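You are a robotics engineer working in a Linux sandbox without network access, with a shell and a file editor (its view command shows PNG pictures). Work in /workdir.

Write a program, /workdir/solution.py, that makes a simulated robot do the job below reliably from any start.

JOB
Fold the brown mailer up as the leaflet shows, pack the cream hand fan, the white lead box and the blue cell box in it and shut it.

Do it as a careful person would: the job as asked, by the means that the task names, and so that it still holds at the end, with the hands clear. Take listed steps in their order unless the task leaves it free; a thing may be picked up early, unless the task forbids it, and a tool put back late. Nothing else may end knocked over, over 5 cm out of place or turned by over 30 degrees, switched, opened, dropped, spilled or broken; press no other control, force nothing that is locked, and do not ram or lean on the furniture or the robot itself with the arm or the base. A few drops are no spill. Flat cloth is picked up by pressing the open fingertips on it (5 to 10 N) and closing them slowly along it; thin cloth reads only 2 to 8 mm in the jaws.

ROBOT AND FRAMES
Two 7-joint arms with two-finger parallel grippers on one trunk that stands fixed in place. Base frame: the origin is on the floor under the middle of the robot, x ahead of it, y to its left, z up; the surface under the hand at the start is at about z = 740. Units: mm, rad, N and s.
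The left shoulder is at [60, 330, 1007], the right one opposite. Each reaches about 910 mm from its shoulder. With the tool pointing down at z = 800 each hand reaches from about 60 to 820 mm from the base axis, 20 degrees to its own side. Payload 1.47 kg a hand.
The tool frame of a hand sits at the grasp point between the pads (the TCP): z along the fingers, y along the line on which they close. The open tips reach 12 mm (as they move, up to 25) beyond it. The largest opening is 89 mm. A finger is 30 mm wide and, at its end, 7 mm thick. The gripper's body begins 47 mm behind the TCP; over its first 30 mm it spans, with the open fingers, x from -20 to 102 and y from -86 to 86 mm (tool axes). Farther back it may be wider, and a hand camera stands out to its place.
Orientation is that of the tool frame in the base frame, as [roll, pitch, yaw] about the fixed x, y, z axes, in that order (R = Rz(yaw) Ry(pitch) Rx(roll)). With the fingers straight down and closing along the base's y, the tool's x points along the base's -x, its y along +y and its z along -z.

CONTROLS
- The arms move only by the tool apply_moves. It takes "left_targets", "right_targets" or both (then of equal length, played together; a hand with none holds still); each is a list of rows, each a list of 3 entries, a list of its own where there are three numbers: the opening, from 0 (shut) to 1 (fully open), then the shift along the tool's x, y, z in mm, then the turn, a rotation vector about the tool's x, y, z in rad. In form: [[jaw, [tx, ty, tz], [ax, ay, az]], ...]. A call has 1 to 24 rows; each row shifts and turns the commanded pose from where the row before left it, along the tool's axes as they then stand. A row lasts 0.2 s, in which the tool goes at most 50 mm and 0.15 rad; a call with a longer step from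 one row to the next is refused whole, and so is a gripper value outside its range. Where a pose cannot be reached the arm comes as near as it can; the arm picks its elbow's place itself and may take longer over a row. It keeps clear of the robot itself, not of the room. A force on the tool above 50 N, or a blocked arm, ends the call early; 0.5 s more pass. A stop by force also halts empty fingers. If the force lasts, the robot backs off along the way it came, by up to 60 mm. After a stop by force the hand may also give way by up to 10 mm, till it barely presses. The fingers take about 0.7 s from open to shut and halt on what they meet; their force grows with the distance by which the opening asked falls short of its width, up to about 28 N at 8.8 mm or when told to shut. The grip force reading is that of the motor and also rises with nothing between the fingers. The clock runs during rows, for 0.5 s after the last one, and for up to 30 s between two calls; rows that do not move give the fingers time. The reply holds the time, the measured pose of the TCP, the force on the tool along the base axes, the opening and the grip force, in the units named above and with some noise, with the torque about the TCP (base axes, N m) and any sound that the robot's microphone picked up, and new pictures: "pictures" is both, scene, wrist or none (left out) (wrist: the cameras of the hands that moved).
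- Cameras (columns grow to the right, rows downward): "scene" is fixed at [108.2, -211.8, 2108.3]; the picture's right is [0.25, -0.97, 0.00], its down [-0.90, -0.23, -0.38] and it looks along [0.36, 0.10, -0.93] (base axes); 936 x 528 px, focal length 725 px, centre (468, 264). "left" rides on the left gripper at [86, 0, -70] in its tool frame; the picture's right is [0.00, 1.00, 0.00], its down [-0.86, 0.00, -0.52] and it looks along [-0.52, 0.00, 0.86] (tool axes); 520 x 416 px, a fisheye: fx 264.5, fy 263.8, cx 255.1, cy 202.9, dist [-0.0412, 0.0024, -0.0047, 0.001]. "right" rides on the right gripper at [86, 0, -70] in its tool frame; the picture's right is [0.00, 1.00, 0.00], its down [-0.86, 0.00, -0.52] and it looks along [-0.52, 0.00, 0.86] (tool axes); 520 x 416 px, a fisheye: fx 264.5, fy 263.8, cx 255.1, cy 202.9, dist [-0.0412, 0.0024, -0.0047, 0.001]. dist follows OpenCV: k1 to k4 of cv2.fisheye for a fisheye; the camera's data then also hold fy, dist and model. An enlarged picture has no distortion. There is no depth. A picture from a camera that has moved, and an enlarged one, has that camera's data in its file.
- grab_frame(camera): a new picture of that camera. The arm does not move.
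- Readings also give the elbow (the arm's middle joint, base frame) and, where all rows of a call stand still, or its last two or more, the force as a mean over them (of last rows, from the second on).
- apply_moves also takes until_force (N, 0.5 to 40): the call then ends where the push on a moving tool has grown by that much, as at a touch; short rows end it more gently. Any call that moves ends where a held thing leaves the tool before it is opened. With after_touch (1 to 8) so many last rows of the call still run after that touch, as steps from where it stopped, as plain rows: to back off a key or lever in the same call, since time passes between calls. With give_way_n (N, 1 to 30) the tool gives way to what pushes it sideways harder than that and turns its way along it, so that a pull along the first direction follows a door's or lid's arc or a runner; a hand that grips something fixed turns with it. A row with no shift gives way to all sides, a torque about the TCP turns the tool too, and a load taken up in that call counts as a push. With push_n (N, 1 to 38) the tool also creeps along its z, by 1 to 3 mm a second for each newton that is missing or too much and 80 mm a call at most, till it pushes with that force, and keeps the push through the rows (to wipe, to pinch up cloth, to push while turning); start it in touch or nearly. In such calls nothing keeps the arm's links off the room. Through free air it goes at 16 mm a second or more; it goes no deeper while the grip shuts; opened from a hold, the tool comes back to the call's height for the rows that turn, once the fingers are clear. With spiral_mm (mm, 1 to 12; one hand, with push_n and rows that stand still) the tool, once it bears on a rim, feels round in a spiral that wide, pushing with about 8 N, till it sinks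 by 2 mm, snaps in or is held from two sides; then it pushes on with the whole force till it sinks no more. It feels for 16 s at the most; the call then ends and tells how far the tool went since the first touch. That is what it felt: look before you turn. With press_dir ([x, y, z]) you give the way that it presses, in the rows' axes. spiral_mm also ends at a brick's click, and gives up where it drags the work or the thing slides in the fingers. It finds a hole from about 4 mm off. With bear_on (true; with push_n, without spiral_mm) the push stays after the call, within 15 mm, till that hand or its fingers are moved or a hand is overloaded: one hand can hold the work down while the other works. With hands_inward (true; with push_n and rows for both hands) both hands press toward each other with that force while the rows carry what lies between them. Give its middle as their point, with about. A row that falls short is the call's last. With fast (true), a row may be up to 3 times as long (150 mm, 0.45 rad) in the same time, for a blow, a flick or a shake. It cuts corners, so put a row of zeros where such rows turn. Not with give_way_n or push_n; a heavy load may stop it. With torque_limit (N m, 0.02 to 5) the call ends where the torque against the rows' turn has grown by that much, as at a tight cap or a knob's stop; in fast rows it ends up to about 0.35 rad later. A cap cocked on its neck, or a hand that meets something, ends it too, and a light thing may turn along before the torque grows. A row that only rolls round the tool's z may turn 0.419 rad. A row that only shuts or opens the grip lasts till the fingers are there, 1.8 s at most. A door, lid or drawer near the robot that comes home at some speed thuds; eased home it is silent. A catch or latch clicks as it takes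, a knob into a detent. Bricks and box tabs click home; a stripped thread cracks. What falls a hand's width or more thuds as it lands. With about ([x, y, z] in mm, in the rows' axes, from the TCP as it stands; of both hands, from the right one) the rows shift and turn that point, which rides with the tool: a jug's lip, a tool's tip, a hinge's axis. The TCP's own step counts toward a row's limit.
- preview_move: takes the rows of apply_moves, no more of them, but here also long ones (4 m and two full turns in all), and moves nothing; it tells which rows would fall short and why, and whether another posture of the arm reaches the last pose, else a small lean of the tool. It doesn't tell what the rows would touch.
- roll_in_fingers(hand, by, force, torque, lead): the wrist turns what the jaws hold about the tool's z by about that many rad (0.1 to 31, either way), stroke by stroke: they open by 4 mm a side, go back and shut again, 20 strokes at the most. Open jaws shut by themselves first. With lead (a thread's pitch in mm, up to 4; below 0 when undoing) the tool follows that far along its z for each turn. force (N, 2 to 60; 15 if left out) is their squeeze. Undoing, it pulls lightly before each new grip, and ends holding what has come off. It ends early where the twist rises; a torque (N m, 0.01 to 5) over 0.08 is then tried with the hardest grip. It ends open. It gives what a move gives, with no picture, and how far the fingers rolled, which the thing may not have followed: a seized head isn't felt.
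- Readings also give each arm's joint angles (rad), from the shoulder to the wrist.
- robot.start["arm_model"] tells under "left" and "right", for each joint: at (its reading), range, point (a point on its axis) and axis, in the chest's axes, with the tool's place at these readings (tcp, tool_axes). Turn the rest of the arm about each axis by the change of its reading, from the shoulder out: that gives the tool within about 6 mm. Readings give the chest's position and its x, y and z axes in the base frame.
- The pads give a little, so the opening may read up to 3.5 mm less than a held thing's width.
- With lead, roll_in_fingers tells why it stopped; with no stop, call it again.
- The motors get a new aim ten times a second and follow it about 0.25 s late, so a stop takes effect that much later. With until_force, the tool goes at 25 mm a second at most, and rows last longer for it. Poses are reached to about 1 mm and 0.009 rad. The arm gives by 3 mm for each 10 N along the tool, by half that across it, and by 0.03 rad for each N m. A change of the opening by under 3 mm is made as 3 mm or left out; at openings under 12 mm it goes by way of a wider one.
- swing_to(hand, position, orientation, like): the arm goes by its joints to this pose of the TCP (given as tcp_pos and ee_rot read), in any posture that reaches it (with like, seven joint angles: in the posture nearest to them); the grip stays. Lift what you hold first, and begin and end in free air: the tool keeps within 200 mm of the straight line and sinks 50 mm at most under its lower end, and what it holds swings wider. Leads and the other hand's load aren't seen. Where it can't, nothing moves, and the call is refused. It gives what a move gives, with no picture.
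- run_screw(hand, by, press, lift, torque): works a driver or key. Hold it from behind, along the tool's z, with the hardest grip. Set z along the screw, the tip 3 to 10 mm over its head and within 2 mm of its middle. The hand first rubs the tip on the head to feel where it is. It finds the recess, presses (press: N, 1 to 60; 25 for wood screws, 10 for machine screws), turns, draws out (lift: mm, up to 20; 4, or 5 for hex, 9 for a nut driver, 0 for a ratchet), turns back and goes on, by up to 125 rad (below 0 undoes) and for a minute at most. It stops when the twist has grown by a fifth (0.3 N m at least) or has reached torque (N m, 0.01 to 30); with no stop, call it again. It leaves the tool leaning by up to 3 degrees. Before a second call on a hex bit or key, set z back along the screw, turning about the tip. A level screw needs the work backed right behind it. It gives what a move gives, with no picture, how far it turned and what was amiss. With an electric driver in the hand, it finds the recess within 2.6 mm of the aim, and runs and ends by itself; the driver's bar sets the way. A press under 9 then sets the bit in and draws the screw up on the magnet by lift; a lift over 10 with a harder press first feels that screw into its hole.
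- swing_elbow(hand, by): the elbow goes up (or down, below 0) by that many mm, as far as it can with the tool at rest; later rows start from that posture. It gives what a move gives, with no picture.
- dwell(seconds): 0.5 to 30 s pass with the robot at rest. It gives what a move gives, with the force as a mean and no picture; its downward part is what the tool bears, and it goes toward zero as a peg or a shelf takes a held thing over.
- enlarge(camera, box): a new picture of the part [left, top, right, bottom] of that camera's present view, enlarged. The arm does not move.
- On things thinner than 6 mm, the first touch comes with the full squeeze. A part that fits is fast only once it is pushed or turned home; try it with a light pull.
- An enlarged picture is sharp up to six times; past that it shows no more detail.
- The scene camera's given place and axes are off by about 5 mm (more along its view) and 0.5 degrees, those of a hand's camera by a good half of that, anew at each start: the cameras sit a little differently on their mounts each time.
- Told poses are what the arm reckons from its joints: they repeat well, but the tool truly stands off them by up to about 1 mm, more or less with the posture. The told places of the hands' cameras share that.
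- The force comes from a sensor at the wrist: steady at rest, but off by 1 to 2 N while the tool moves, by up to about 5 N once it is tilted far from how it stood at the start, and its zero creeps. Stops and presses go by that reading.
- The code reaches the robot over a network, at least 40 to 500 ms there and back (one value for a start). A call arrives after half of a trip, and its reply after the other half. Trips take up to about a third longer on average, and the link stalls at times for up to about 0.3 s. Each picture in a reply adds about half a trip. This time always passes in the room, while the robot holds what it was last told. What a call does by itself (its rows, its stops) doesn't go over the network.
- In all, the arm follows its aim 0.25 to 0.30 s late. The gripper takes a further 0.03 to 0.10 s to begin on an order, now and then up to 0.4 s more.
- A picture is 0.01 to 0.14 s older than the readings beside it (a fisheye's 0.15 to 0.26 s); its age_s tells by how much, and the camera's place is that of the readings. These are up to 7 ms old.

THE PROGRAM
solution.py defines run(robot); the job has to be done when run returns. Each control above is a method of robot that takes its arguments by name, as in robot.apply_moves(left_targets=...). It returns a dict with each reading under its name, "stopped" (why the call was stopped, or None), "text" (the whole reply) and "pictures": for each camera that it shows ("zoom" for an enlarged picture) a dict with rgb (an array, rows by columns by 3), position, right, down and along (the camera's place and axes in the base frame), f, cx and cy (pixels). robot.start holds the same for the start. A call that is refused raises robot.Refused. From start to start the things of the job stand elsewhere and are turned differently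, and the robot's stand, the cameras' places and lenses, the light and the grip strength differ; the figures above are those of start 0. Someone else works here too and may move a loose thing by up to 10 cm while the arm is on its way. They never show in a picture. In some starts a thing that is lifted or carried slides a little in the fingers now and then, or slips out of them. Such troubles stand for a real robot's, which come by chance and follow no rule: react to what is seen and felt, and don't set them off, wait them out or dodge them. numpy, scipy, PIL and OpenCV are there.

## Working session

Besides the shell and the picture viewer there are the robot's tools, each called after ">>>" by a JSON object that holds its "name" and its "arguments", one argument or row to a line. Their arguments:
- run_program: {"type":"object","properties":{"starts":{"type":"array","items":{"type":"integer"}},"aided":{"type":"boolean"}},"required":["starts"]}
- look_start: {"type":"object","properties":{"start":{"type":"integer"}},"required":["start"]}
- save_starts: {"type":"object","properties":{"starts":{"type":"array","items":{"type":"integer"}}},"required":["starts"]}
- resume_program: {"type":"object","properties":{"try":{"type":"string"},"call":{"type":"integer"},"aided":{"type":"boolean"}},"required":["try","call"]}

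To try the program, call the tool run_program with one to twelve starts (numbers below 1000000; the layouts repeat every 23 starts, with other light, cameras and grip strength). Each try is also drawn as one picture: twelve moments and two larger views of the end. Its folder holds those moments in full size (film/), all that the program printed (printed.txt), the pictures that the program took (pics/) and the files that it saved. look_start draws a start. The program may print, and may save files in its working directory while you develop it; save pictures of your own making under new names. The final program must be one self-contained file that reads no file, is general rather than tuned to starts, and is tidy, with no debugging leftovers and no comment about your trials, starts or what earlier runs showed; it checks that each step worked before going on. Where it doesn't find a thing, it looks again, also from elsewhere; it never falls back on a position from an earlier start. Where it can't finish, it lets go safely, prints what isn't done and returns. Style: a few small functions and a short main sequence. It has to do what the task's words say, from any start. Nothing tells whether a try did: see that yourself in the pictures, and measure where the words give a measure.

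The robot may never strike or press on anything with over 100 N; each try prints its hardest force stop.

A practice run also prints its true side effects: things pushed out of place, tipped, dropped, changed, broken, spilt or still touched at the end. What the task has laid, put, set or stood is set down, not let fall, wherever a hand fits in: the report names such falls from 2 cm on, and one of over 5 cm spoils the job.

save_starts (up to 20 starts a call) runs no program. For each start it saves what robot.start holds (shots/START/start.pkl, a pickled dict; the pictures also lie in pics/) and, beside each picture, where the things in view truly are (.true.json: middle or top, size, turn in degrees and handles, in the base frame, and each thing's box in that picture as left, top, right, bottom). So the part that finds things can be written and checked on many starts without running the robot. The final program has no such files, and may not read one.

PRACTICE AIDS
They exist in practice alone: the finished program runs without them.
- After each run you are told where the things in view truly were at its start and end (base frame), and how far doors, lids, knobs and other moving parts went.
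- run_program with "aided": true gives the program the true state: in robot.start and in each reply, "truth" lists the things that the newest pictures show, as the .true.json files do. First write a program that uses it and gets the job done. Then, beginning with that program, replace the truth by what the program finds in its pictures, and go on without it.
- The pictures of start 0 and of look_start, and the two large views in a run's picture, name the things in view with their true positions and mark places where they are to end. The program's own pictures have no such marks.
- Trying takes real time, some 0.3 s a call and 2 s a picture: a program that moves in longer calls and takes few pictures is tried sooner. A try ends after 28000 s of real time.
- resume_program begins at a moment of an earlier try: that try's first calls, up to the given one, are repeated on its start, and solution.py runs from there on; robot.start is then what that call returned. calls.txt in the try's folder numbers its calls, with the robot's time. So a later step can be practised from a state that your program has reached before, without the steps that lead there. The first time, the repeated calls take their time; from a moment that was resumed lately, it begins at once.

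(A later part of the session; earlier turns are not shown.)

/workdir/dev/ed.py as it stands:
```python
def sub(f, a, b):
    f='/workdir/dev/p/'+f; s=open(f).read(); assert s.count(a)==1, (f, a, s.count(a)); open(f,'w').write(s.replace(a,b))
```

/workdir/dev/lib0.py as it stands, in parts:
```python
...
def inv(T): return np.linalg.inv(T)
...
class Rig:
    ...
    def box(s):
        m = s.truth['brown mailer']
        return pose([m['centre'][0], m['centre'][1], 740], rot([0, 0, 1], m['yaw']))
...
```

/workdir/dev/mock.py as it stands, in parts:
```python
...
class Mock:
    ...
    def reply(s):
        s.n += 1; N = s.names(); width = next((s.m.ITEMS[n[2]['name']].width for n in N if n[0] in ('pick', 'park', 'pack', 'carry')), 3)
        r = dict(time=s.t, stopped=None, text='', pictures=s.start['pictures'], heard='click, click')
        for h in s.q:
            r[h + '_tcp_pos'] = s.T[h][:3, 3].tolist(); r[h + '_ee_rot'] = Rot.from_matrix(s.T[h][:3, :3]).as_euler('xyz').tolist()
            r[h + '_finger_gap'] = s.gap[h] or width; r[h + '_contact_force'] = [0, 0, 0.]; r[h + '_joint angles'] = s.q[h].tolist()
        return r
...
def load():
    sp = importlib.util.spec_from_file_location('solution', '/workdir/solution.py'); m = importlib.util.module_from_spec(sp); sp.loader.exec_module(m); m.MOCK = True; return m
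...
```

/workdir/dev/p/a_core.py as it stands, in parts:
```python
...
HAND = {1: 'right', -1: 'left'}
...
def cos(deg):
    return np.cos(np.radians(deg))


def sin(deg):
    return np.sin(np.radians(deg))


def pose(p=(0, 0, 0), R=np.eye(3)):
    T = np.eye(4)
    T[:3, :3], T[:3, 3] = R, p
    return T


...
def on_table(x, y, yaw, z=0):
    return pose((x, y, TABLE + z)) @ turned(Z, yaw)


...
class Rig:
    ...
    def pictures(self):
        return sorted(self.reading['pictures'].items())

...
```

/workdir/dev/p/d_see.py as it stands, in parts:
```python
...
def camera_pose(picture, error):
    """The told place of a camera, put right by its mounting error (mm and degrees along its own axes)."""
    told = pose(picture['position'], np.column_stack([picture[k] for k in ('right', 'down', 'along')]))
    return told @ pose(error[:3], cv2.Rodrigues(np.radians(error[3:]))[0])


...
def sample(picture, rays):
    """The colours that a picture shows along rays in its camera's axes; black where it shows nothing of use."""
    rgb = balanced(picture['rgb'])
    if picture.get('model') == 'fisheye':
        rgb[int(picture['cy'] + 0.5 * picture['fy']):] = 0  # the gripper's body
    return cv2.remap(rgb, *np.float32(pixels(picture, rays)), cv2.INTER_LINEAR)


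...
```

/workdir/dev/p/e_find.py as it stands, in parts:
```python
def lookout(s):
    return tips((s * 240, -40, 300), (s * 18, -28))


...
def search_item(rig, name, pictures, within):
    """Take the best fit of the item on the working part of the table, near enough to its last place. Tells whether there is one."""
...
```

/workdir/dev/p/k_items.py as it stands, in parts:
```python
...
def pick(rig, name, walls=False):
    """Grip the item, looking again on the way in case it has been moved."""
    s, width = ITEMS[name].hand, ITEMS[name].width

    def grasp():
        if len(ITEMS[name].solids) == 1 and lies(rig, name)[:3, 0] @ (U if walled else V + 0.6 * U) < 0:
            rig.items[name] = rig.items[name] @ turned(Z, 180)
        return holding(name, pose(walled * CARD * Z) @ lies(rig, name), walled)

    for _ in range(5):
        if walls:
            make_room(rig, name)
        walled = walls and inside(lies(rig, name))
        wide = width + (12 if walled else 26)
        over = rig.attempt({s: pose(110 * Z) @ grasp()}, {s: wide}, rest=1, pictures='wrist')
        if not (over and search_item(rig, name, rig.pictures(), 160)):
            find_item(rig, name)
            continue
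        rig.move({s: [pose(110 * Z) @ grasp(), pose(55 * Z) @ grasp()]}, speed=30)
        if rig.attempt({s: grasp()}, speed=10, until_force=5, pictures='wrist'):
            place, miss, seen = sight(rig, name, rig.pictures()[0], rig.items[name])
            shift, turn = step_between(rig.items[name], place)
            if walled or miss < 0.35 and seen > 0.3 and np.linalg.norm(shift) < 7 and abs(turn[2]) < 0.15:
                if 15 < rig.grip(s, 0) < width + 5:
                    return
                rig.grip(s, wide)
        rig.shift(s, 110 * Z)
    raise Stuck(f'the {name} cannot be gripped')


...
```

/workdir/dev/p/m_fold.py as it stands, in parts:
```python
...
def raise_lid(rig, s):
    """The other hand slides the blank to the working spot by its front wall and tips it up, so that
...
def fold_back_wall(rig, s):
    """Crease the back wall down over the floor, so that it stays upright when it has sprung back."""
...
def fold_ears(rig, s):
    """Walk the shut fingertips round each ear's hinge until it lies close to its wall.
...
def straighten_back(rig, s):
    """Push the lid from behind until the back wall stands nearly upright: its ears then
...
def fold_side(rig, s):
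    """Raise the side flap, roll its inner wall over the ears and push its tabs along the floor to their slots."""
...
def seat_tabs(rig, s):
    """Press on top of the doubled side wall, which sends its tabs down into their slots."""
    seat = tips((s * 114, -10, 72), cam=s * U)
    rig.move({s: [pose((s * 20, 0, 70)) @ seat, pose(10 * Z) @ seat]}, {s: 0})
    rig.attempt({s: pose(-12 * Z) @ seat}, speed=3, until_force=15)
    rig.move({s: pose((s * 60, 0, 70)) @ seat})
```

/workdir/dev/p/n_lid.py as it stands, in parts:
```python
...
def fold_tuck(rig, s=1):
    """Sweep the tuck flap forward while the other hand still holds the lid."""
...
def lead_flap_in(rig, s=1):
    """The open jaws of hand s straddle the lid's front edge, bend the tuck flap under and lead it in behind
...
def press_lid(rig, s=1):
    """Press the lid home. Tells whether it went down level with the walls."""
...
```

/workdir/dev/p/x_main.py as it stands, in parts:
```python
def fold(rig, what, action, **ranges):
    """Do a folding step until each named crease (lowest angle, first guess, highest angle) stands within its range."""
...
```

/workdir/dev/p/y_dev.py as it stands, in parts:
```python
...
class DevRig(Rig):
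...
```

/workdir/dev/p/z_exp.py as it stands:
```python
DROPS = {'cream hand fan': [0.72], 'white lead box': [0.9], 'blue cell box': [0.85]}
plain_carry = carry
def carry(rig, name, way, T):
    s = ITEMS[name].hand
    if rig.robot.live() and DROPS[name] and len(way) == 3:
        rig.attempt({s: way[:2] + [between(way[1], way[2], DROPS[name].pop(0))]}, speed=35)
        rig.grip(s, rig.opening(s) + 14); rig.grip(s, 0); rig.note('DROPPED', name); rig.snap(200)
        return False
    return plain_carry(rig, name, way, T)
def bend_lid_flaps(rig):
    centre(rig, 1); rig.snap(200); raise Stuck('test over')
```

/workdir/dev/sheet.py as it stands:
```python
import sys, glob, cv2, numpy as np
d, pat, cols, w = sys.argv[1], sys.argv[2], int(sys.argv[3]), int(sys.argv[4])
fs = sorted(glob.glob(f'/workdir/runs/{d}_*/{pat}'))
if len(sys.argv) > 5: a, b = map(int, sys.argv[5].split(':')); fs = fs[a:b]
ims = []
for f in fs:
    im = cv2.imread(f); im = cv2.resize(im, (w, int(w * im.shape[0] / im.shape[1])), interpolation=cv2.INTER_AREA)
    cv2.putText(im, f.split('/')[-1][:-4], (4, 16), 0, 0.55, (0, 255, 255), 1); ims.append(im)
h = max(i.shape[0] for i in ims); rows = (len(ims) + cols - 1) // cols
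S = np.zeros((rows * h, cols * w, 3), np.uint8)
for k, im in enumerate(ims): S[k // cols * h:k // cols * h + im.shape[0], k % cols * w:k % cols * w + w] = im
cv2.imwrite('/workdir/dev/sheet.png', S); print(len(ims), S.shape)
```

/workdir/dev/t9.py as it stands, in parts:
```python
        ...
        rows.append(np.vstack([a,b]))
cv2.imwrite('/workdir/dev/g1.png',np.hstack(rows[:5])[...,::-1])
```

```bash
cd /workdir; dev/cut 085_start63 "DROPPED cream" "XXX" 200 130 | grep -v -E "carry:|lay_in:|^LOOK|snap" | sed 's/stopped in //; s/cream hand //; s/white //' | head -90; python3 dev/sheet.py 085 "pics/*zoom.png" 4 400 6:10
```

```text
DROPPED fan
sight fan left [496.7 357.8  15.2] 0.0317 0.976
sight fan left [ 500.1  359.5 -167.8] 0.51 0.944
sight fan right [495.1 372.8 213.6] 0.445 0.958
sight fan right [485.4 358.   22.2] 0.261 0.954
== pack the fan
204 t510 pick:612 l[-347   33  122] F[0 0 0] g62
sight fan left [496.4 357.9  15. ] 0.023 0.984
sight fan left [ 501.4  360.1 -169.4] 0.528 0.986
205 t512 pick:616 l[-347   32   67] F[0 0 0] g62
206 t515 pick:617 l[-347   32   11] F[0 0 0] g62
sight fan left [496.8 358.1  15.3] 0.109 0.812
207 t517 pick:621 l[-347   32    7] F[0 0 0] g36
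   moved fan [ -7.6   4.3 108. ] yaw 120 tilt 13
   moved fan [-7.6  4.3 37. ] yaw 120 tilt 13
   moved fan [-7.6  4.3 31. ] yaw 120 tilt 13
set down 7.18
   moved fan [-8.6  7.3 24. ] yaw 121 tilt 4
shows 0.838 2.58e+03
== pack the lead box
214 t537 pick:612 r[346   5 123] F[0 0 0] g56
sight lead box right [ 469.1 -340.   133.8] 0.0541 0.968
215 t539 pick:616 r[346   6  69] F[1 0 0] g56
216 t542 pick:617 r[346   6  13] F[0 0 0] g56
sight lead box right [ 469.7 -339.9  -46.3] 0.0714 0.995
217 t544 pick:621 r[346   5  10] F[0 0 0] g30
   moved lead box [ 74.3 -41.6  99. ] yaw 185 tilt 14
   moved lead box [ 72.2 -47.6  13. ] yaw 180 tilt 0
DROPPED lead box
sight lead box left [408.7 -72.7  92.9] 0.101 0.924
sight lead box right [408.  -40.1  92. ] 0.361 0.999
sight lead box right [ 409.5 -546.   179.1] 0.174 0.739
== pack the lead box
227 t567 pick:612 r[ 77 -46 125] F[ 1 -1  0] g42
sight lead box right [407.9 -45.9  92. ] 0.258 0.965
sight lead box left [408.6 -73.1  92.9] 0.0986 0.927
sight lead box left [ 599.1 -530.7  175.2] 0.494 0.662
sight lead box right [407.8 -41.1  92.1] 0.35 1
sight lead box scene [418.6 -70.5  91.3] 0.0485 0.999
233 t580 pick:612 r[ 77 -46 125] F[ 1 -1  1] g42
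sight lead box right [408.1 -45.5  91.8] 0.26 0.963
sight lead box left [408.7 -72.8  92.9] 0.0947 0.931
sight lead box right [408.2 -40.6  92.2] 0.358 0.999
sight lead box scene [418.6 -70.5  91.4] 0.0481 0.999
239 t594 pick:612 r[ 77 -45 124] F[ 1 -1  1] g42
sight lead box right [407.9 -45.7  91.9] 0.26 0.964
sight lead box left [408.7 -72.7  92.6] 0.101 0.938
sight lead box right [407.8 -40.8  92.4] 0.35 0.999
sight lead box scene [418.6 -70.5  91.4] 0.0506 0.999
245 t607 pick:612 r[ 77 -45 124] F[1 0 0] g42
sight lead box right [408.  -46.4  92.2] 0.263 0.968
sight lead box left [408.8 -72.8  92.5] 0.1 0.938
sight lead box left [ 598.3 -530.9   -9.2] 0.497 0.728
sight lead box right [407.7 -40.3  92.4] 0.356 0.999
sight lead box scene [418.5 -70.5  91.3] 0.0523 0.999
251 t620 pick:612 r[ 78 -46 124] F[ 1 -1  0] g42
sight lead box right [407.7 -46.4  92.1] 0.261 0.969
sight lead box left [408.7 -72.8  92.8] 0.0998 0.931
sight lead box right [408.  -40.5  91.5] 0.355 0.999
sight lead box scene [418.5 -70.5  91.4] 0.0493 0.999
257 t632 let_go:196 l[-263  -76  369] F[0 0 0] g89
258 t634 let_go:196 r[264 -77 369] F[-1  2 -1] g89
sight lead box left [408.6 -71.9  92.5] 0.0813 0.992
sight lead box left [ 585.1 -529.7  -11.2] 0.614 0.661
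sight lead box right [407.9 -40.3  92.5] 0.356 0.999
== pack the lead box
263 t643 pick:612 r[ 77 -44 126] F[1 0 1] g42
sight lead box right [408.2 -47.1  91.7] 0.253 0.96
sight lead box left [408.7 -71.7  92.4] 0.0907 0.999
sight lead box right [407.6 -41.3  92.8] 0.346 0.999
sight lead box scene [418.6 -70.6  91.2] 0.05 0.999
269 t656 pick:612 r[ 76 -45 126] F[ 1 -1  1] g42
sight lead box right [408.2 -47.4  92. ] 0.253 0.969
sight lead box left [408.6 -71.8  92.7] 0.0872 0.999
sight lead box left [ 590.9 -530.1  -11. ] 0.621 0.707
sight lead box right [407.8 -40.3  92.8] 0.355 0.999
sight lead box scene [418.5 -70.6  91.3] 0.0492 0.999
275 t670 pick:612 r[ 77 -44 126] F[ 2 -1  1] g42
sight lead box right [408.3 -47.8  91.9] 0.252 0.962
sight lead box left [408.7 -72.4  92.6] 0.0904 0.999
sight lead box right [408.  -41.   91.8] 0.35 0.999
sight lead box scene [418.6 -70.5  91.4] 0.0481 0.999
281 t684 pick:612 r[ 77 -44 126] F[ 2 -1  0] g42
sight lead box right [408.1 -46.   91.9] 0.254 0.975
sight lead box left [408.6 -72.   92.5] 0.0921 0.999
sight lead box right [407.8 -40.6  92.7] 0.358 0.999
sight lead box scene [418.5 -70.5  91.3] 0.0486 0.999
287 t697 pick:612 r[ 76 -45 126] F[ 1 -1  0] g42
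sight lead box right [408.3 -47.3  91.8] 0.251 0.967
sight lead box left [408.7 -72.   92.8] 0.0895 0.999Traceback (most recent call last):
  File "/workdir/dev/sheet.py", line 9, in <module>
    h = max(i.shape[0] for i in ims); rows = (len(ims) + cols - 1) // cols
ValueError: max() iterable argument is empty
```

View /workdir/dev/sheet.png

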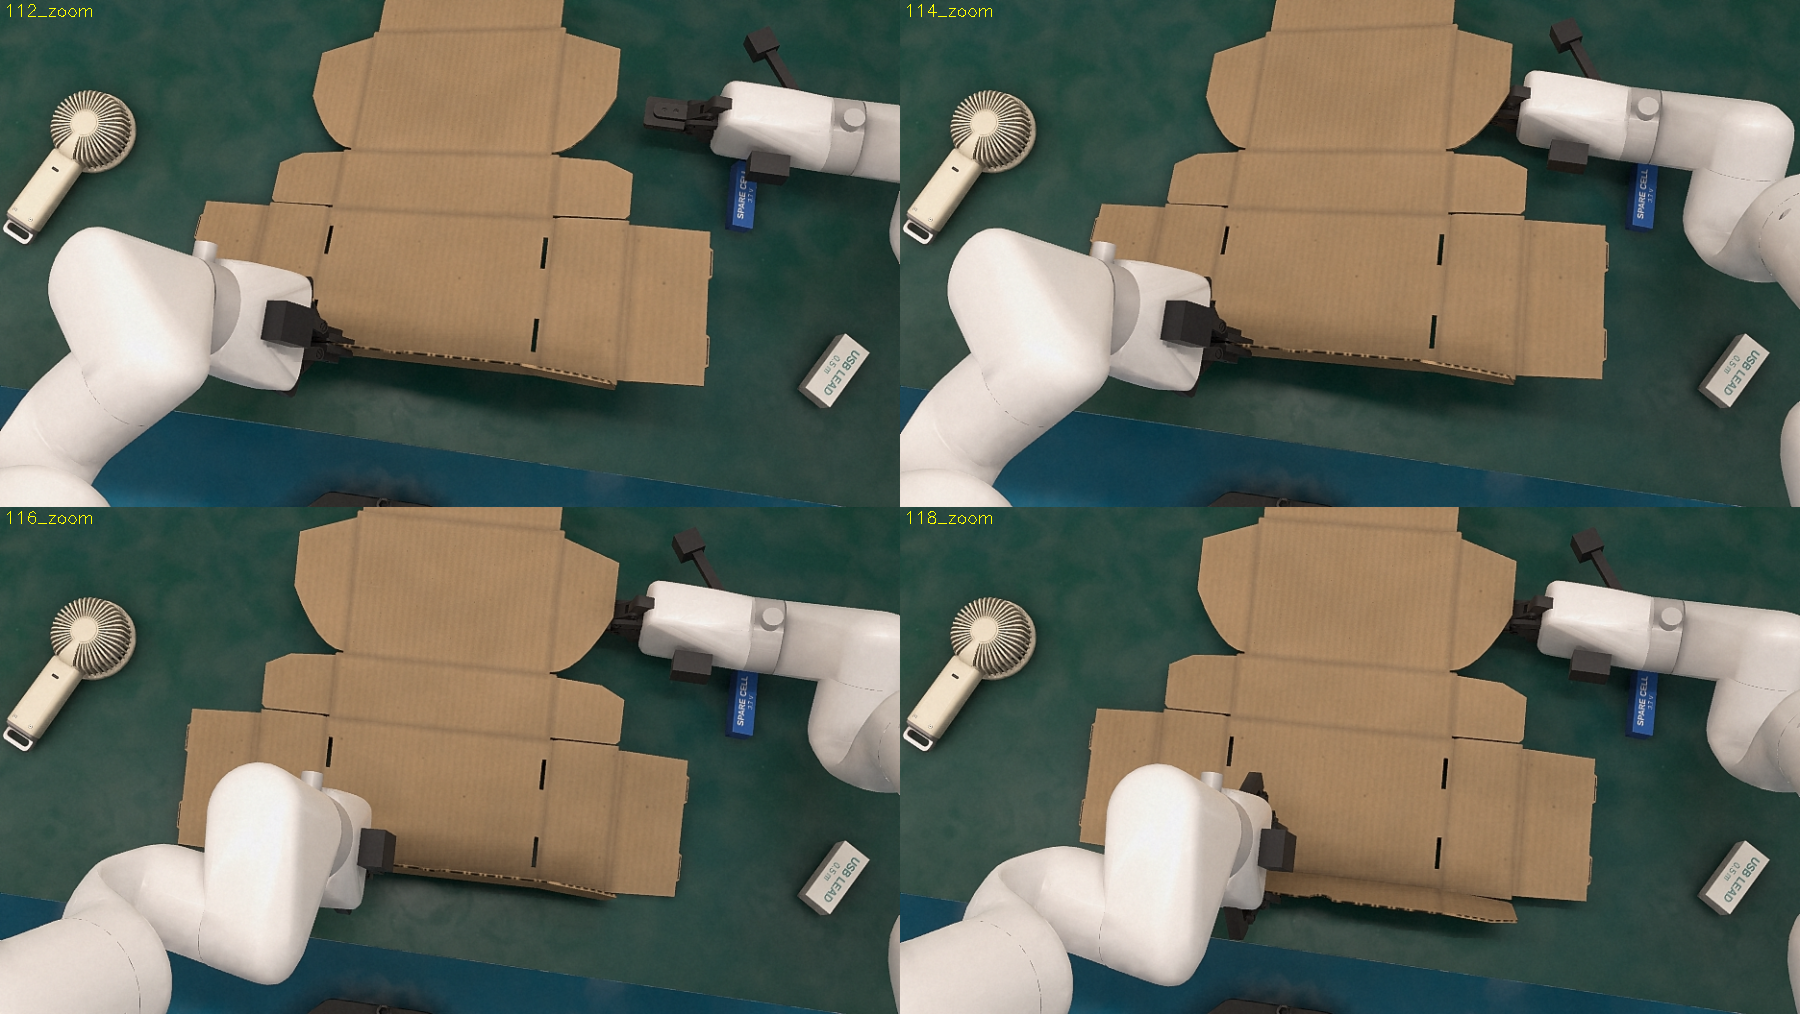

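```bash
cd /workdir; tail -42 runs/085_start63/log.txt | grep -v -E "view_from|raise_el|^LOOK|snap" | sed 's/stopped in //; s/cream hand //; s/white //' | cut -c1-130; grep -n -A22 "== pack the white" runs/085_start63/log.txt | grep -E "pick:6(16|17|21)|set down|shows" | tail -5 | cut -c1-150
```

```text
set down -0.0581
312 t749 carry:647 r[ 47 -44  14] F[ 2 -1  0] g39
313 t751 lay_in:704 r[ 47 -22  96] F[ 2 -1  0] g39
shows 0.713 1.89e+03
314 t755 lay_in:706 r[241 -40 300] F[-1  2 -1] g39
== pack the blue cell box
315 t758 pick:612 r[350 174 124] F[1 0 0] g48
sight blue cell box right [ 624.  -335.4  153.3] 0.0544 0.999
316 t760 pick:616 r[350 173  69] F[0 0 0] g48
317 t763 pick:617 r[350 173  14] F[1 0 0] g48
sight blue cell box right [ 624.2 -334.1  -26.5] 0.0382 0.972
318 t765 pick:621 r[350 173  12] F[1 0 0] g22
319 t769 carry:1179 r[101   0  99] F[ 1  0 -1] g22
   moved blue cell box [88.9 -6.  98. ] yaw 203 tilt 2
320 t770 carry:1180 r[101   0 100] F[1 0 0] g36
   moved blue cell box [ 81.7 -15.9  40. ] yaw 180 tilt 58
321 t772 carry:1180 r[101   0 100] F[1 0 0] g0
DROPPED blue cell box
322 t774 lay_in:704 r[100   3 185] F[1 0 0] g0
323 t777 lay_in:706 r[240 -40 300] F[-1  1  0] g0
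sight blue cell box left [440.8 -99.1  86. ] 0.37 0.999
sight blue cell box left [440.8 -99.3  86. ] 0.387 0.999
sight blue cell box scene [451.  -79.7  99.3] 0.41 0.998
sight blue cell box left [ 441.7 -103.2   87.6] 0.31 0.992
sight blue cell box scene [451.1 -79.6  99.8] 0.409 0.998
sight blue cell box scene [451.  -79.7  99.4] 0.415 0.995
sight blue cell box left [ 438.8 -105.    89.6] 0.354 0.999
sight blue cell box scene [450.9 -79.6  99.5] 0.408 0.989
344 t812 let_go:196 l[-202   20  382] F[0 0 0] g89
345 t813 let_go:196 r[202  19 380] F[0 0 0] g89
277-217 t544 pick:621 r[346   5  10] F[0 0 0] g30
404-306 t735 pick:616 r[ 51 -45  70] F[ 2 -1  0] g42
405-307 t738 pick:617 r[ 51 -45  14] F[ 2 -1  1] g42
407-308 t740 pick:621 r[ 51 -45  14] F[ 2 -1  0] g32
415-set down -0.0581
```

```bash
cd /workdir; python3 - <<'E'
import sys; sys.path.insert(0,'dev')
from ed import sub
sub('k_items.py', "if not (over and search_item(rig, name, rig.pictures(), 160)):", "if not (over and (walled or search_item(rig, name, rig.pictures(), 160))):")
E
sed -i "s/^DROPS = .*/DROPS = {'cream hand fan': [0.86], 'white lead box': [0.88], 'blue cell box': [0.98]}/" dev/p/z_exp.py; dev/mk
```

```text
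(no output)
```

>>> {"name": "resume_program", "arguments": {
  "try": "081_start63",
  "call": 196,
  "aided": true
}}

```text
start 63: the program ran to its end; ended at 670 s after 91 calls; force stops 0; side effects: packing lead box was dropped, not set down; white lead box was let fall 5 cm into its place; picture: runs/086_start63/film.png
truly, at the start (base frame, mm): brown mailer middle [493.0, 33.0, 741.0], turned -98.0 degrees; cream hand fan middle [606.0, 447.0, 761.0], turned -129.0 degrees; brown mailer inside top [497.0, 32.0, 743.0], turned -98.0 degrees; white lead box middle [469.0, -301.0, 750.0], turned 133.0 degrees; blue cell box middle [625.0, -226.0, 751.0], turned 153.0 degrees; brown mailer left front ear middle [406.0, 197.0, 741.0], turned to -0.0 degrees (shut 90.0, open 0.0); brown mailer left outer wall middle [515.0, 184.0, 741.0], turned to 0.0 degrees (shut 90.0, open 0.0); brown mailer left wall top middle [520.0, 221.0, 741.0], turned to 0.0 degrees (shut 90.0, open 0.0); brown mailer front wall middle [384.0, 48.0, 741.0], turned to 0.0 degrees (shut 90.0, open 0.0); brown mailer left inner wall middle [525.0, 257.0, 741.0], turned to 0.0 degrees (shut 90.0, open 0.0); brown mailer right inner wall middle [461.0, -192.0, 741.0], turned to 0.0 degrees (shut 90.0, open 0.0); brown mailer right wall top middle [467.0, -155.0, 741.0], turned to 0.0 degrees (shut 90.0, open 0.0); brown mailer left back ear middle [623.0, 166.0, 741.0], turned to 0.0 degrees (shut 90.0, open 0.0); brown mailer right outer wall middle [472.0, -118.0, 741.0], turned to 0.0 degrees (shut 90.0, open 0.0); brown mailer right front ear middle [364.0, -100.0, 741.0], turned to -0.0 degrees (shut 90.0, open 0.0); brown mailer back wall middle [603.0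, 17.0, 741.0], turned to -0.0 degrees (shut 90.0, open 0.0)
truly, at the end (base frame, mm): brown mailer middle [446.0, 7.0, 741.0], turned -86.0 degrees; cream hand fan middle [446.0, 27.0, 764.0], turned 38.0 degrees; brown mailer inside top [450.0, 7.0, 743.0], turned -86.0 degrees; white lead box middle [406.0, -39.0, 753.0], turned 94.0 degrees; blue cell box middle [449.0, -47.0, 754.0], turned 113.0 degrees; brown mailer left lid wing middle [514.0, 145.0, 887.0], turned to 1.2 degrees (shut 90.0, open 0.0); brown mailer right lid wing middle [535.0, -120.0, 887.0], turned to 1.1 degrees (shut 90.0, open 0.0); brown mailer tuck flap middle [527.0, 13.0, 990.0], turned to 0.0 degrees (shut 90.0, open 0.0); brown mailer left wall top middle [437.0, 122.0, 810.0], turned to 86.8 degrees (shut 90.0, open 0.0); brown mailer right wall top middle [455.0, -108.0, 810.0], turned to 87.1 degrees (shut 90.0, open 0.0); brown mailer left front ear middle [396.0, 118.0, 775.0], turned to 89.6 degrees (shut 90.0, open 0.0); brown mailer right front ear middle [414.0, -111.0, 775.0], turned to 89.6 degrees (shut 90.0, open 0.0); brown mailer left outer wall middle [437.0, 125.0, 776.0], turned to 89.6 degrees (shut 90.0, open 0.0); brown mailer right outer wall middle [456.0, -111.0, 776.0], turned to 89.6 degrees (shut 90.0, open 0.0); brown mailer left inner wall middle [438.0, 118.0, 776.0], turned to 92.5 degrees (shut 90.0, open 0.0); brown mailer right inner wall middle [455.0, -104.0, 776.0], turned to 92.3 degrees (shut 90.0, open 0.0)
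truly, parts that move: brown mailer left front ear turns from 90 (shut) to 0 (open) degrees: -0 at the start, -0 to 89.6 on the way, 89.6 at the end; brown mailer left outer wall turns from 90 (shut) to 0 (open) degrees: 0 at the start, 0 to 89.6 on the way, 89.6 at the end; brown mailer left wall top turns from 90 (shut) to 0 (open) degrees: 0 at the start, 0 to 86.9 on the way, 86.8 at the end; brown mailer front wall turns from 90 (shut) to 0 (open) degrees: 0 at the start, 0 to 89.3 on the way, 89.3 at the end; brown mailer left inner wall turns from 90 (shut) to 0 (open) degrees: 0 at the start, 0 to 92.5 on the way, 92.5 at the end; brown mailer right inner wall turns from 90 (shut) to 0 (open) degrees: 0 at the start, 0 to 92.3 on the way, 92.3 at the end; brown mailer right wall top turns from 90 (shut) to 0 (open) degrees: 0 at the start, 0 to 87.1 on the way, 87.1 at the end; brown mailer left back ear turns from 90 (shut) to 0 (open) degrees: 0 at the start, 0 to 0 on the way, 0 at the end
Stopped: test over. Not done: bend lid flaps, shut lid
['== pack the blue cell box'] 244s real
```

```bash
cd /workdir; dev/cut 086_start63 "DROPPED cream" "XXX" 200 120 | grep -v -E "carry:|lay_in:|^LOOK|snap|pick:612|0\.[3-9][0-9]* [01][.0-9]*$" | sed 's/stopped in //; s/cream hand //; s/white //' | head -64
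```

```text
DROPPED fan
sight fan left [454.9  11.7 117.3] 0.237 1
sight fan right [445.3 107.5 106.3] 0.251 1
== pack the fan
205 t515 pick:616 l[ 9  7 66] F[0 0 0] g48
206 t517 pick:617 l[10  7 53] F[1 0 1] g48 !! row 3 (left hand): touch
207 t519 pick:624 l[  9   7 162] F[ 0 -1  0] g48
209 t522 pick:616 l[10  6 67] F[0 0 0] g48
210 t524 pick:617 l[11  7 52] F[1 0 2] g48 !! row 3 (left hand): touch
211 t525 pick:624 l[  9   6 162] F[0 0 0] g48
213 t528 pick:616 l[ 9  6 67] F[0 0 0] g48
214 t530 pick:617 l[10  6 53] F[0 0 0] g48 !! row 3 (left hand): touch
215 t531 pick:624 l[  9   6 162] F[0 0 0] g48
217 t534 pick:616 l[ 9  6 66] F[0 0 0] g48
218 t536 pick:617 l[ 9  6 52] F[0 0 0] g48 !! row 3 (left hand): touch
219 t538 pick:624 l[ 10   7 162] F[0 0 0] g48
221 t540 pick:616 l[11  6 67] F[0 0 0] g48
222 t544 pick:617 l[11  6 12] F[0 0 0] g48
   moved fan [-30.1 -10.4  56. ] yaw 108 tilt 25
sight fan left [523.3  37.8  43.8] 0.184 0.644
223 t546 pick:621 l[11  6 11] F[0 0 0] g36
   moved fan [-25.3 -18.5  55. ] yaw 117 tilt 24
   moved fan [-24.2 -13.5 139. ] yaw 120 tilt 26
   moved fan [-25.2 -13.5  68. ] yaw 120 tilt 26
   moved fan [-24.2 -13.5  55. ] yaw 120 tilt 26
set down 1.58
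   moved fan [-23.1 -10.6  24. ] yaw 124 tilt 1
shows 0.726 2.7e+03
== pack the lead box
sight lead box right [ 468.4 -339.1  133.6] 0.0509 0.964
231 t566 pick:616 r[345   5  68] F[0 0 0] g56
232 t569 pick:617 r[344   4  14] F[0 0 0] g56
sight lead box right [ 469.7 -339.7  -46.3] 0.0627 0.993
233 t571 pick:621 r[344   4  11] F[0 0 0] g30
   moved lead box [ 81.2 -40.   98. ] yaw 186 tilt 14
   moved lead box [ 69.3 -36.7  13. ] yaw 183 tilt 0
DROPPED lead box
sight lead box left [419.5 -69.6  95.3] 0.0896 0.999
== pack the lead box
244 t594 pick:616 r[ 74 -32  69] F[1 0 0] g42
245 t597 pick:617 r[ 74 -32  15] F[1 0 0] g42
246 t600 pick:621 r[ 75 -32  14] F[1 0 1] g31
   moved lead box [ 44.1 -42.2  98. ] yaw 181 tilt 6
   moved lead box [ 44.  -43.2  26. ] yaw 181 tilt 9
   moved lead box [ 43.  -43.1  15. ] yaw 181 tilt 9
set down 3.64
shows 0.763 1.88e+03
== pack the blue cell box
sight blue cell box right [ 623.3 -334.3  153.9] 0.0517 0.999
254 t618 pick:616 r[362 160  68] F[0 0 0] g48
255 t622 pick:617 r[362 159  13] F[0 0 0] g48
sight blue cell box right [ 624.4 -334.4  -26.4] 0.0342 0.984
256 t623 pick:621 r[362 159  11] F[0 0 0] g22
   moved blue cell box [294.4 -22.4  11. ] yaw 226 tilt 0
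DROPPED blue cell box
sight blue cell box left [ 446.6 -289.5  138.3] 0.1 0.961
sight blue cell box right [ 447.4 -286.7  139.6] 0.0871 0.999
== pack the blue cell box
sight blue cell box right [ 446.7 -286.7  140.3] 0.0453 0.999
267 t645 pick:616 r[301 -14  68] F[0 0 0] g48
268 t648 pick:617 r[301 -14  13] F[0 0 0] g48
sight blue cell box right [ 448.1 -287.3  -39.7] 0.0585 0.999
269 t650 pick:621 r[301 -14  12] F[0 0 0] g22
   moved blue cell box [52.7 -1.9 98. ] yaw 198 tilt 3
```

```bash
cd /workdir; rm dev/p/z_exp.py; dev/rp; cat > dev/study4.py <<'E'
import sys, pickle; sys.path.insert(0,'/workdir/dev')
from mock import *
m=load(); m.measure=lambda *a,**k: True; m.SNAP=()
def collect(fn):
    r=Mock(0); r.m=m; r.solve=lambda *a: None; rig=m.DevRig(r); rig.box=m.on_table(450,0,-90); rig.edge=m.on_table(300,0,-90)
    rig.fold.update(front=75,back=90,lid=0)
    rig.aim={s: rig.box@m.lookout(s) for s in m.HAND}; r.T={m.HAND[s]: rig.aim[s] for s in m.HAND}; rig.reading=r.reply()
    fn(rig); B=np.linalg.inv(m.on_table(450,0,-90)); out={'left':[], 'right':[]}; last=None
    for key,T,g,q in r.log:
        for h in T:
            if (last is None or not np.allclose(last[h],T[h])) and not np.allclose(B@T[h], m.lookout(1 if h=='right' else -1),atol=1): out[h].append((key,B@T[h]))
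        last=T
    return out
steps={}
for s in (1,-1):
    steps[f'lid{s}']=collect(lambda rig: m.raise_lid(rig,s))
    old=m.raise_lid; m.raise_lid=lambda *a: None
    steps[f'back{s}']=collect(lambda rig: m.fold_back_wall(rig,s)); m.raise_lid=old
    steps[f'ears{s}']=collect(lambda rig: m.fold_ears(rig,s))
    steps[f'side{s}']=collect(lambda rig: (m.fold_side(rig,s), m.seat_tabs(rig,s)))
    steps[f'straighten{s}']=collect(lambda rig: m.straighten_back(rig,s))
    steps[f'tuck{s}']=collect(lambda rig: m.fold_tuck(rig,s))
    steps[f'lead{s}']=collect(lambda rig: (m.lead_flap_in(rig,s), m.press_lid(rig,s)))
steps['wings']=collect(m.fold_wings)
pickle.dump(steps,open('/workdir/dev/steps.pkl','wb'))
E
python3 dev/study4.py; cat > dev/study5.py <<'E'
import pickle, numpy as np
steps=pickle.load(open('/workdir/dev/steps.pkl','rb'))
n=np.array([.7071,.7071]); al=np.array([.7071,-.7071])
def stretch(P, s, x,y,yaw):
    c,sn=np.cos(np.radians(yaw)),np.sin(np.radians(yaw)); R=np.array([[c,-sn,0],[sn,c,0],[0,0,1]])
    sh=R.T@(np.array([60,-330*s,1007.])-[x,y,740]); z=P[:,:3,2]; w=P[:,:3,3]-247*z-sh
    a=(w*z).sum(1); return np.hypot(np.linalg.norm(w-a[:,None]*z,axis=1)-76,a)
if __name__=='__main__':
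  for name,d in steps.items():
    line=f'{name:13s}'
    P={h:np.array([T for k,T in d[h]]) for h in d if d[h]}
    if 'right' not in P: print(line,'left only'); continue
    for depth in (60,95,130):
        best=min((max(stretch(P['right'],1,*p,yaw).max(), stretch(P['left'],-1,*p,yaw).max() if 'left' in P else 0),a,yaw) for a in range(0,400,20) for yaw in range(-180,30,5) for p in [n*(450+depth)+al*a])
        p=n*(450+depth)+al*best[1]; st=stretch(P['right'],1,*p,best[2]); st0=stretch(P['right'],1,450,0,-90)
        line+=f' | d{depth}: {best[0]:.0f} a{best[1]} y{best[2]} {d["right"][st.argmax()][0][-9:]}'
    p=n*545+al*260
    print(line, f'| normal {st0.max():.0f} | square {stretch(P["right"],1,*p,-45).max():.0f}', f'{stretch(P["left"],-1,*p,-45).max():.0f}' if 'left' in P else '')
E
python3 dev/study5.py
```

```text
REPLAY = None
lid1          | d60: 443 a40 y-110 e_lid:849 | d95: 475 a20 y-110 e_lid:849 | d130: 509 a20 y-110 e_lid:849 | normal 538 | square 975 331
back1         | d60: 588 a100 y-130 _wall:870 | d95: 623 a100 y-130 _wall:869 | d130: 658 a120 y-130 _wall:869 | normal 563 | square 918 238
ears1         | d60: 482 a200 y-115 _ears:894 | d95: 515 a220 y-115 _ears:894 | d130: 548 a220 y-115 _ears:894 | normal 497 | square 899 403
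side1         | d60: 629 a300 y-70 _side:937 | d95: 663 a260 y-65 _side:937 | d130: 698 a260 y-65 _side:937 | normal 449 | square 835 296
straighten1   | d60: 443 a240 y-145 _back:903 | d95: 473 a300 y-150 _back:905 | d130: 505 a220 y-145 _back:903 | normal 563 | square 920 
tuck1         | d60: 630 a80 y-105 _tuck:986 | d95: 663 a80 y-105 _tuck:986 | d130: 696 a80 y-105 _tuck:986 | normal 558 | square 903 298
lead1         | d60: 714 a20 y-130 p_in:1010 | d95: 745 a20 y-130 p_in:1010 | d130: 776 a20 y-130 p_in:1010 | normal 566 | square 784 471
lid-1         | d60: 533 a200 y-65 e_lid:854 | d95: 568 a200 y-65 e_lid:854 | d130: 603 a200 y-65 e_lid:854 | normal 327 | square 637 420
back-1        | d60: 494 a100 y-70 _wall:866 | d95: 529 a100 y-70 _wall:866 | d130: 564 a100 y-70 _wall:866 | normal 316 | square 735 512
ears-1        | d60: 590 a180 y-90 _ears:889 | d95: 624 a140 y-95 _ears:889 | d130: 659 a140 y-95 _ears:889 | normal 407 | square 692 410
side-1        | d60: 486 a200 y-80 _side:940 | d95: 520 a200 y-80 _side:940 | d130: 555 a200 y-80 _side:940 | normal 301 | square 618 473
straighten-1  left only
tuck-1        | d60: 536 a0 y-80 wings:972 | d95: 567 a0 y-80 wings:972 | d130: 598 a0 y-80 wings:972 | normal 411 | square 854 510
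lead-1        | d60: 495 a80 y-125 p_in:1008 | d95: 529 a80 y-125 p_in:1008 | d130: 563 a80 y-125 p_in:1008 | normal 548 | square 966 564
wings         | d60: 586 a300 y-90 wings:960 | d95: 620 a300 y-90 wings:960 | d130: 653 a260 y-85 wings:960 | normal 444 | square 808 426
```

```bash
cd /workdir; cat > dev/t10.py <<'E'
import sys, pickle; sys.path.insert(0,'/workdir/dev')
from mock import *
import cv2
m=load(); st=pickle.load(open('/workdir/shots/18/start.pkl','rb')); E=m.on_table(0,0,-45)@m.pose(450*m.V)
out=[]
for cam in ('scene',):
    p=st['pictures'][cam]; x,y=np.meshgrid(np.arange(-900,900,2.),np.arange(800,-300,-2.)); T=np.linalg.inv(m.camera_pose(p,np.zeros(6)))@E
    a=np.uint8(np.clip(m.sample(p,np.dstack([x,y])@T[:3,:2].T+T[:3,3]),0,255))
    for k in range(-800,900,200): cv2.line(a,((k+900)//2,0),((k+900)//2,550),(255,255,0),1); cv2.putText(a,str(k),((k+900)//2,540),0,0.4,(255,255,0))
    for k in range(0,800,200): cv2.line(a,(0,(800-k)//2),(900,(800-k)//2),(255,255,0),1)
    out.append(a)
cv2.imwrite('/workdir/dev/g1.png',np.vstack(out)[...,::-1])
E
python3 dev/t10.py; cat > dev/study6.py <<'E'
from study5 import *
for depth,a,yaw in [(95,200,-75),(95,160,-85),(80,200,-70),(80,240,-65),(80,180,-80),(130,160,-65),(130,200,-60),(130,120,-70)]:
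    p=n*(450+depth)+al*a; line=f'd{depth} a{a} y{yaw} {p.round()}:'
    for name in 'lid-1 back-1 ears1 ears-1 side1 side-1 wings tuck-1 lead-1'.split():
        d=steps[name]; P={h:np.array([T for k,T in d[h]]) for h in d if d[h]}
        line+=f" {name} {stretch(P['right'],1,*p,yaw).max():.0f}/{stretch(P['left'],-1,*p,yaw).min():.0f}"
    print(line)
p=n*530+al*200
for name in 'ears1 ears-1 side1 wings tuck-1 lead-1'.split():
    d=steps[name]['right']; st=stretch(np.array([T for k,T in d]),1,*p,-75); o={}
    for (k,T),v in zip(d,st): o[k]=max(o.get(k,0),int(v))
    print(name,o)
E
cd dev; python3 study6.py
```

```text
d95 a200 y-75 [527. 244.]: lid-1 555/339 back-1 527/325 ears1 720/308 ears-1 640/222 side1 675/271 side-1 528/330 wings 651/326 tuck-1 610/339 lead-1 771/304
d95 a160 y-85 [499. 272.]: lid-1 550/392 back-1 465/373 ears1 655/337 ears-1 631/248 side1 688/275 side-1 516/352 wings 630/321 tuck-1 545/385 lead-1 715/261
d80 a200 y-70 [516. 233.]: lid-1 546/303 back-1 542/292 ears1 731/279 ears-1 630/191 side1 658/247 side-1 522/293 wings 661/294 tuck-1 629/306 lead-1 782/295
d80 a240 y-65 [544. 205.]: lid-1 555/282 back-1 590/276 ears1 771/272 ears-1 637/201 side1 650/251 side-1 537/271 wings 698/278 tuck-1 688/291 lead-1 822/288
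d80 a180 y-80 [502. 247.]: lid-1 537/353 back-1 480/337 ears1 674/313 ears-1 620/220 side1 667/259 side-1 506/343 wings 611/313 tuck-1 562/350 lead-1 729/274
d130 a160 y-65 [523. 297.]: lid-1 603/316 back-1 605/304 ears1 794/289 ears-1 688/200 side1 711/252 side-1 580/307 wings 721/305 tuck-1 692/318 lead-1 844/298
d130 a200 y-60 [552. 269.]: lid-1 610/290 back-1 650/283 ears1 831/277 ears-1 692/203 side1 701/254 side-1 593/279 wings 755/285 tuck-1 748/298 lead-1 882/292
d130 a120 y-70 [495. 325.]: lid-1 601/347 back-1 566/331 ears1 760/304 ears-1 686/207 side1 722/246 side-1 573/329 wings 689/301 tuck-1 650/344 lead-1 812/260
ears1 {'fold_ears:887': 693, 'fold_ears:890': 705, 'fold_ears:892': 676, 'fold_ears:893': 675, 'fold_ears:894': 671, 'fold_ears:895': 530}
ears-1 {'fold_ears:887': 605, 'fold_ears:889': 624, 'fold_ears:896': 605}
side1 {'fold_side:922': 514, 'fold_side:925': 512, 'set_down:837': 505, 'fold_side:930': 534, 'fold_side:934': 636, 'fold_side:937': 660, 'fold_side:938': 643, 'seat_tabs:946': 588, 'seat_tabs:947': 585, 'seat_tabs:948': 577}
wings {'fold_wings:956': 554, 'fold_wings:957': 637, 'fold_wings:960': 612, 'fold_wings:962': 532}
tuck-1 {'flatten_wings:971': 589, 'flatten_wings:972': 596, 'leave:983': 593}
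lead-1 {'lead_flap_in:1007': 756, 'lead_flap_in:1008': 756, 'lead_flap_in:1013': 756}
```

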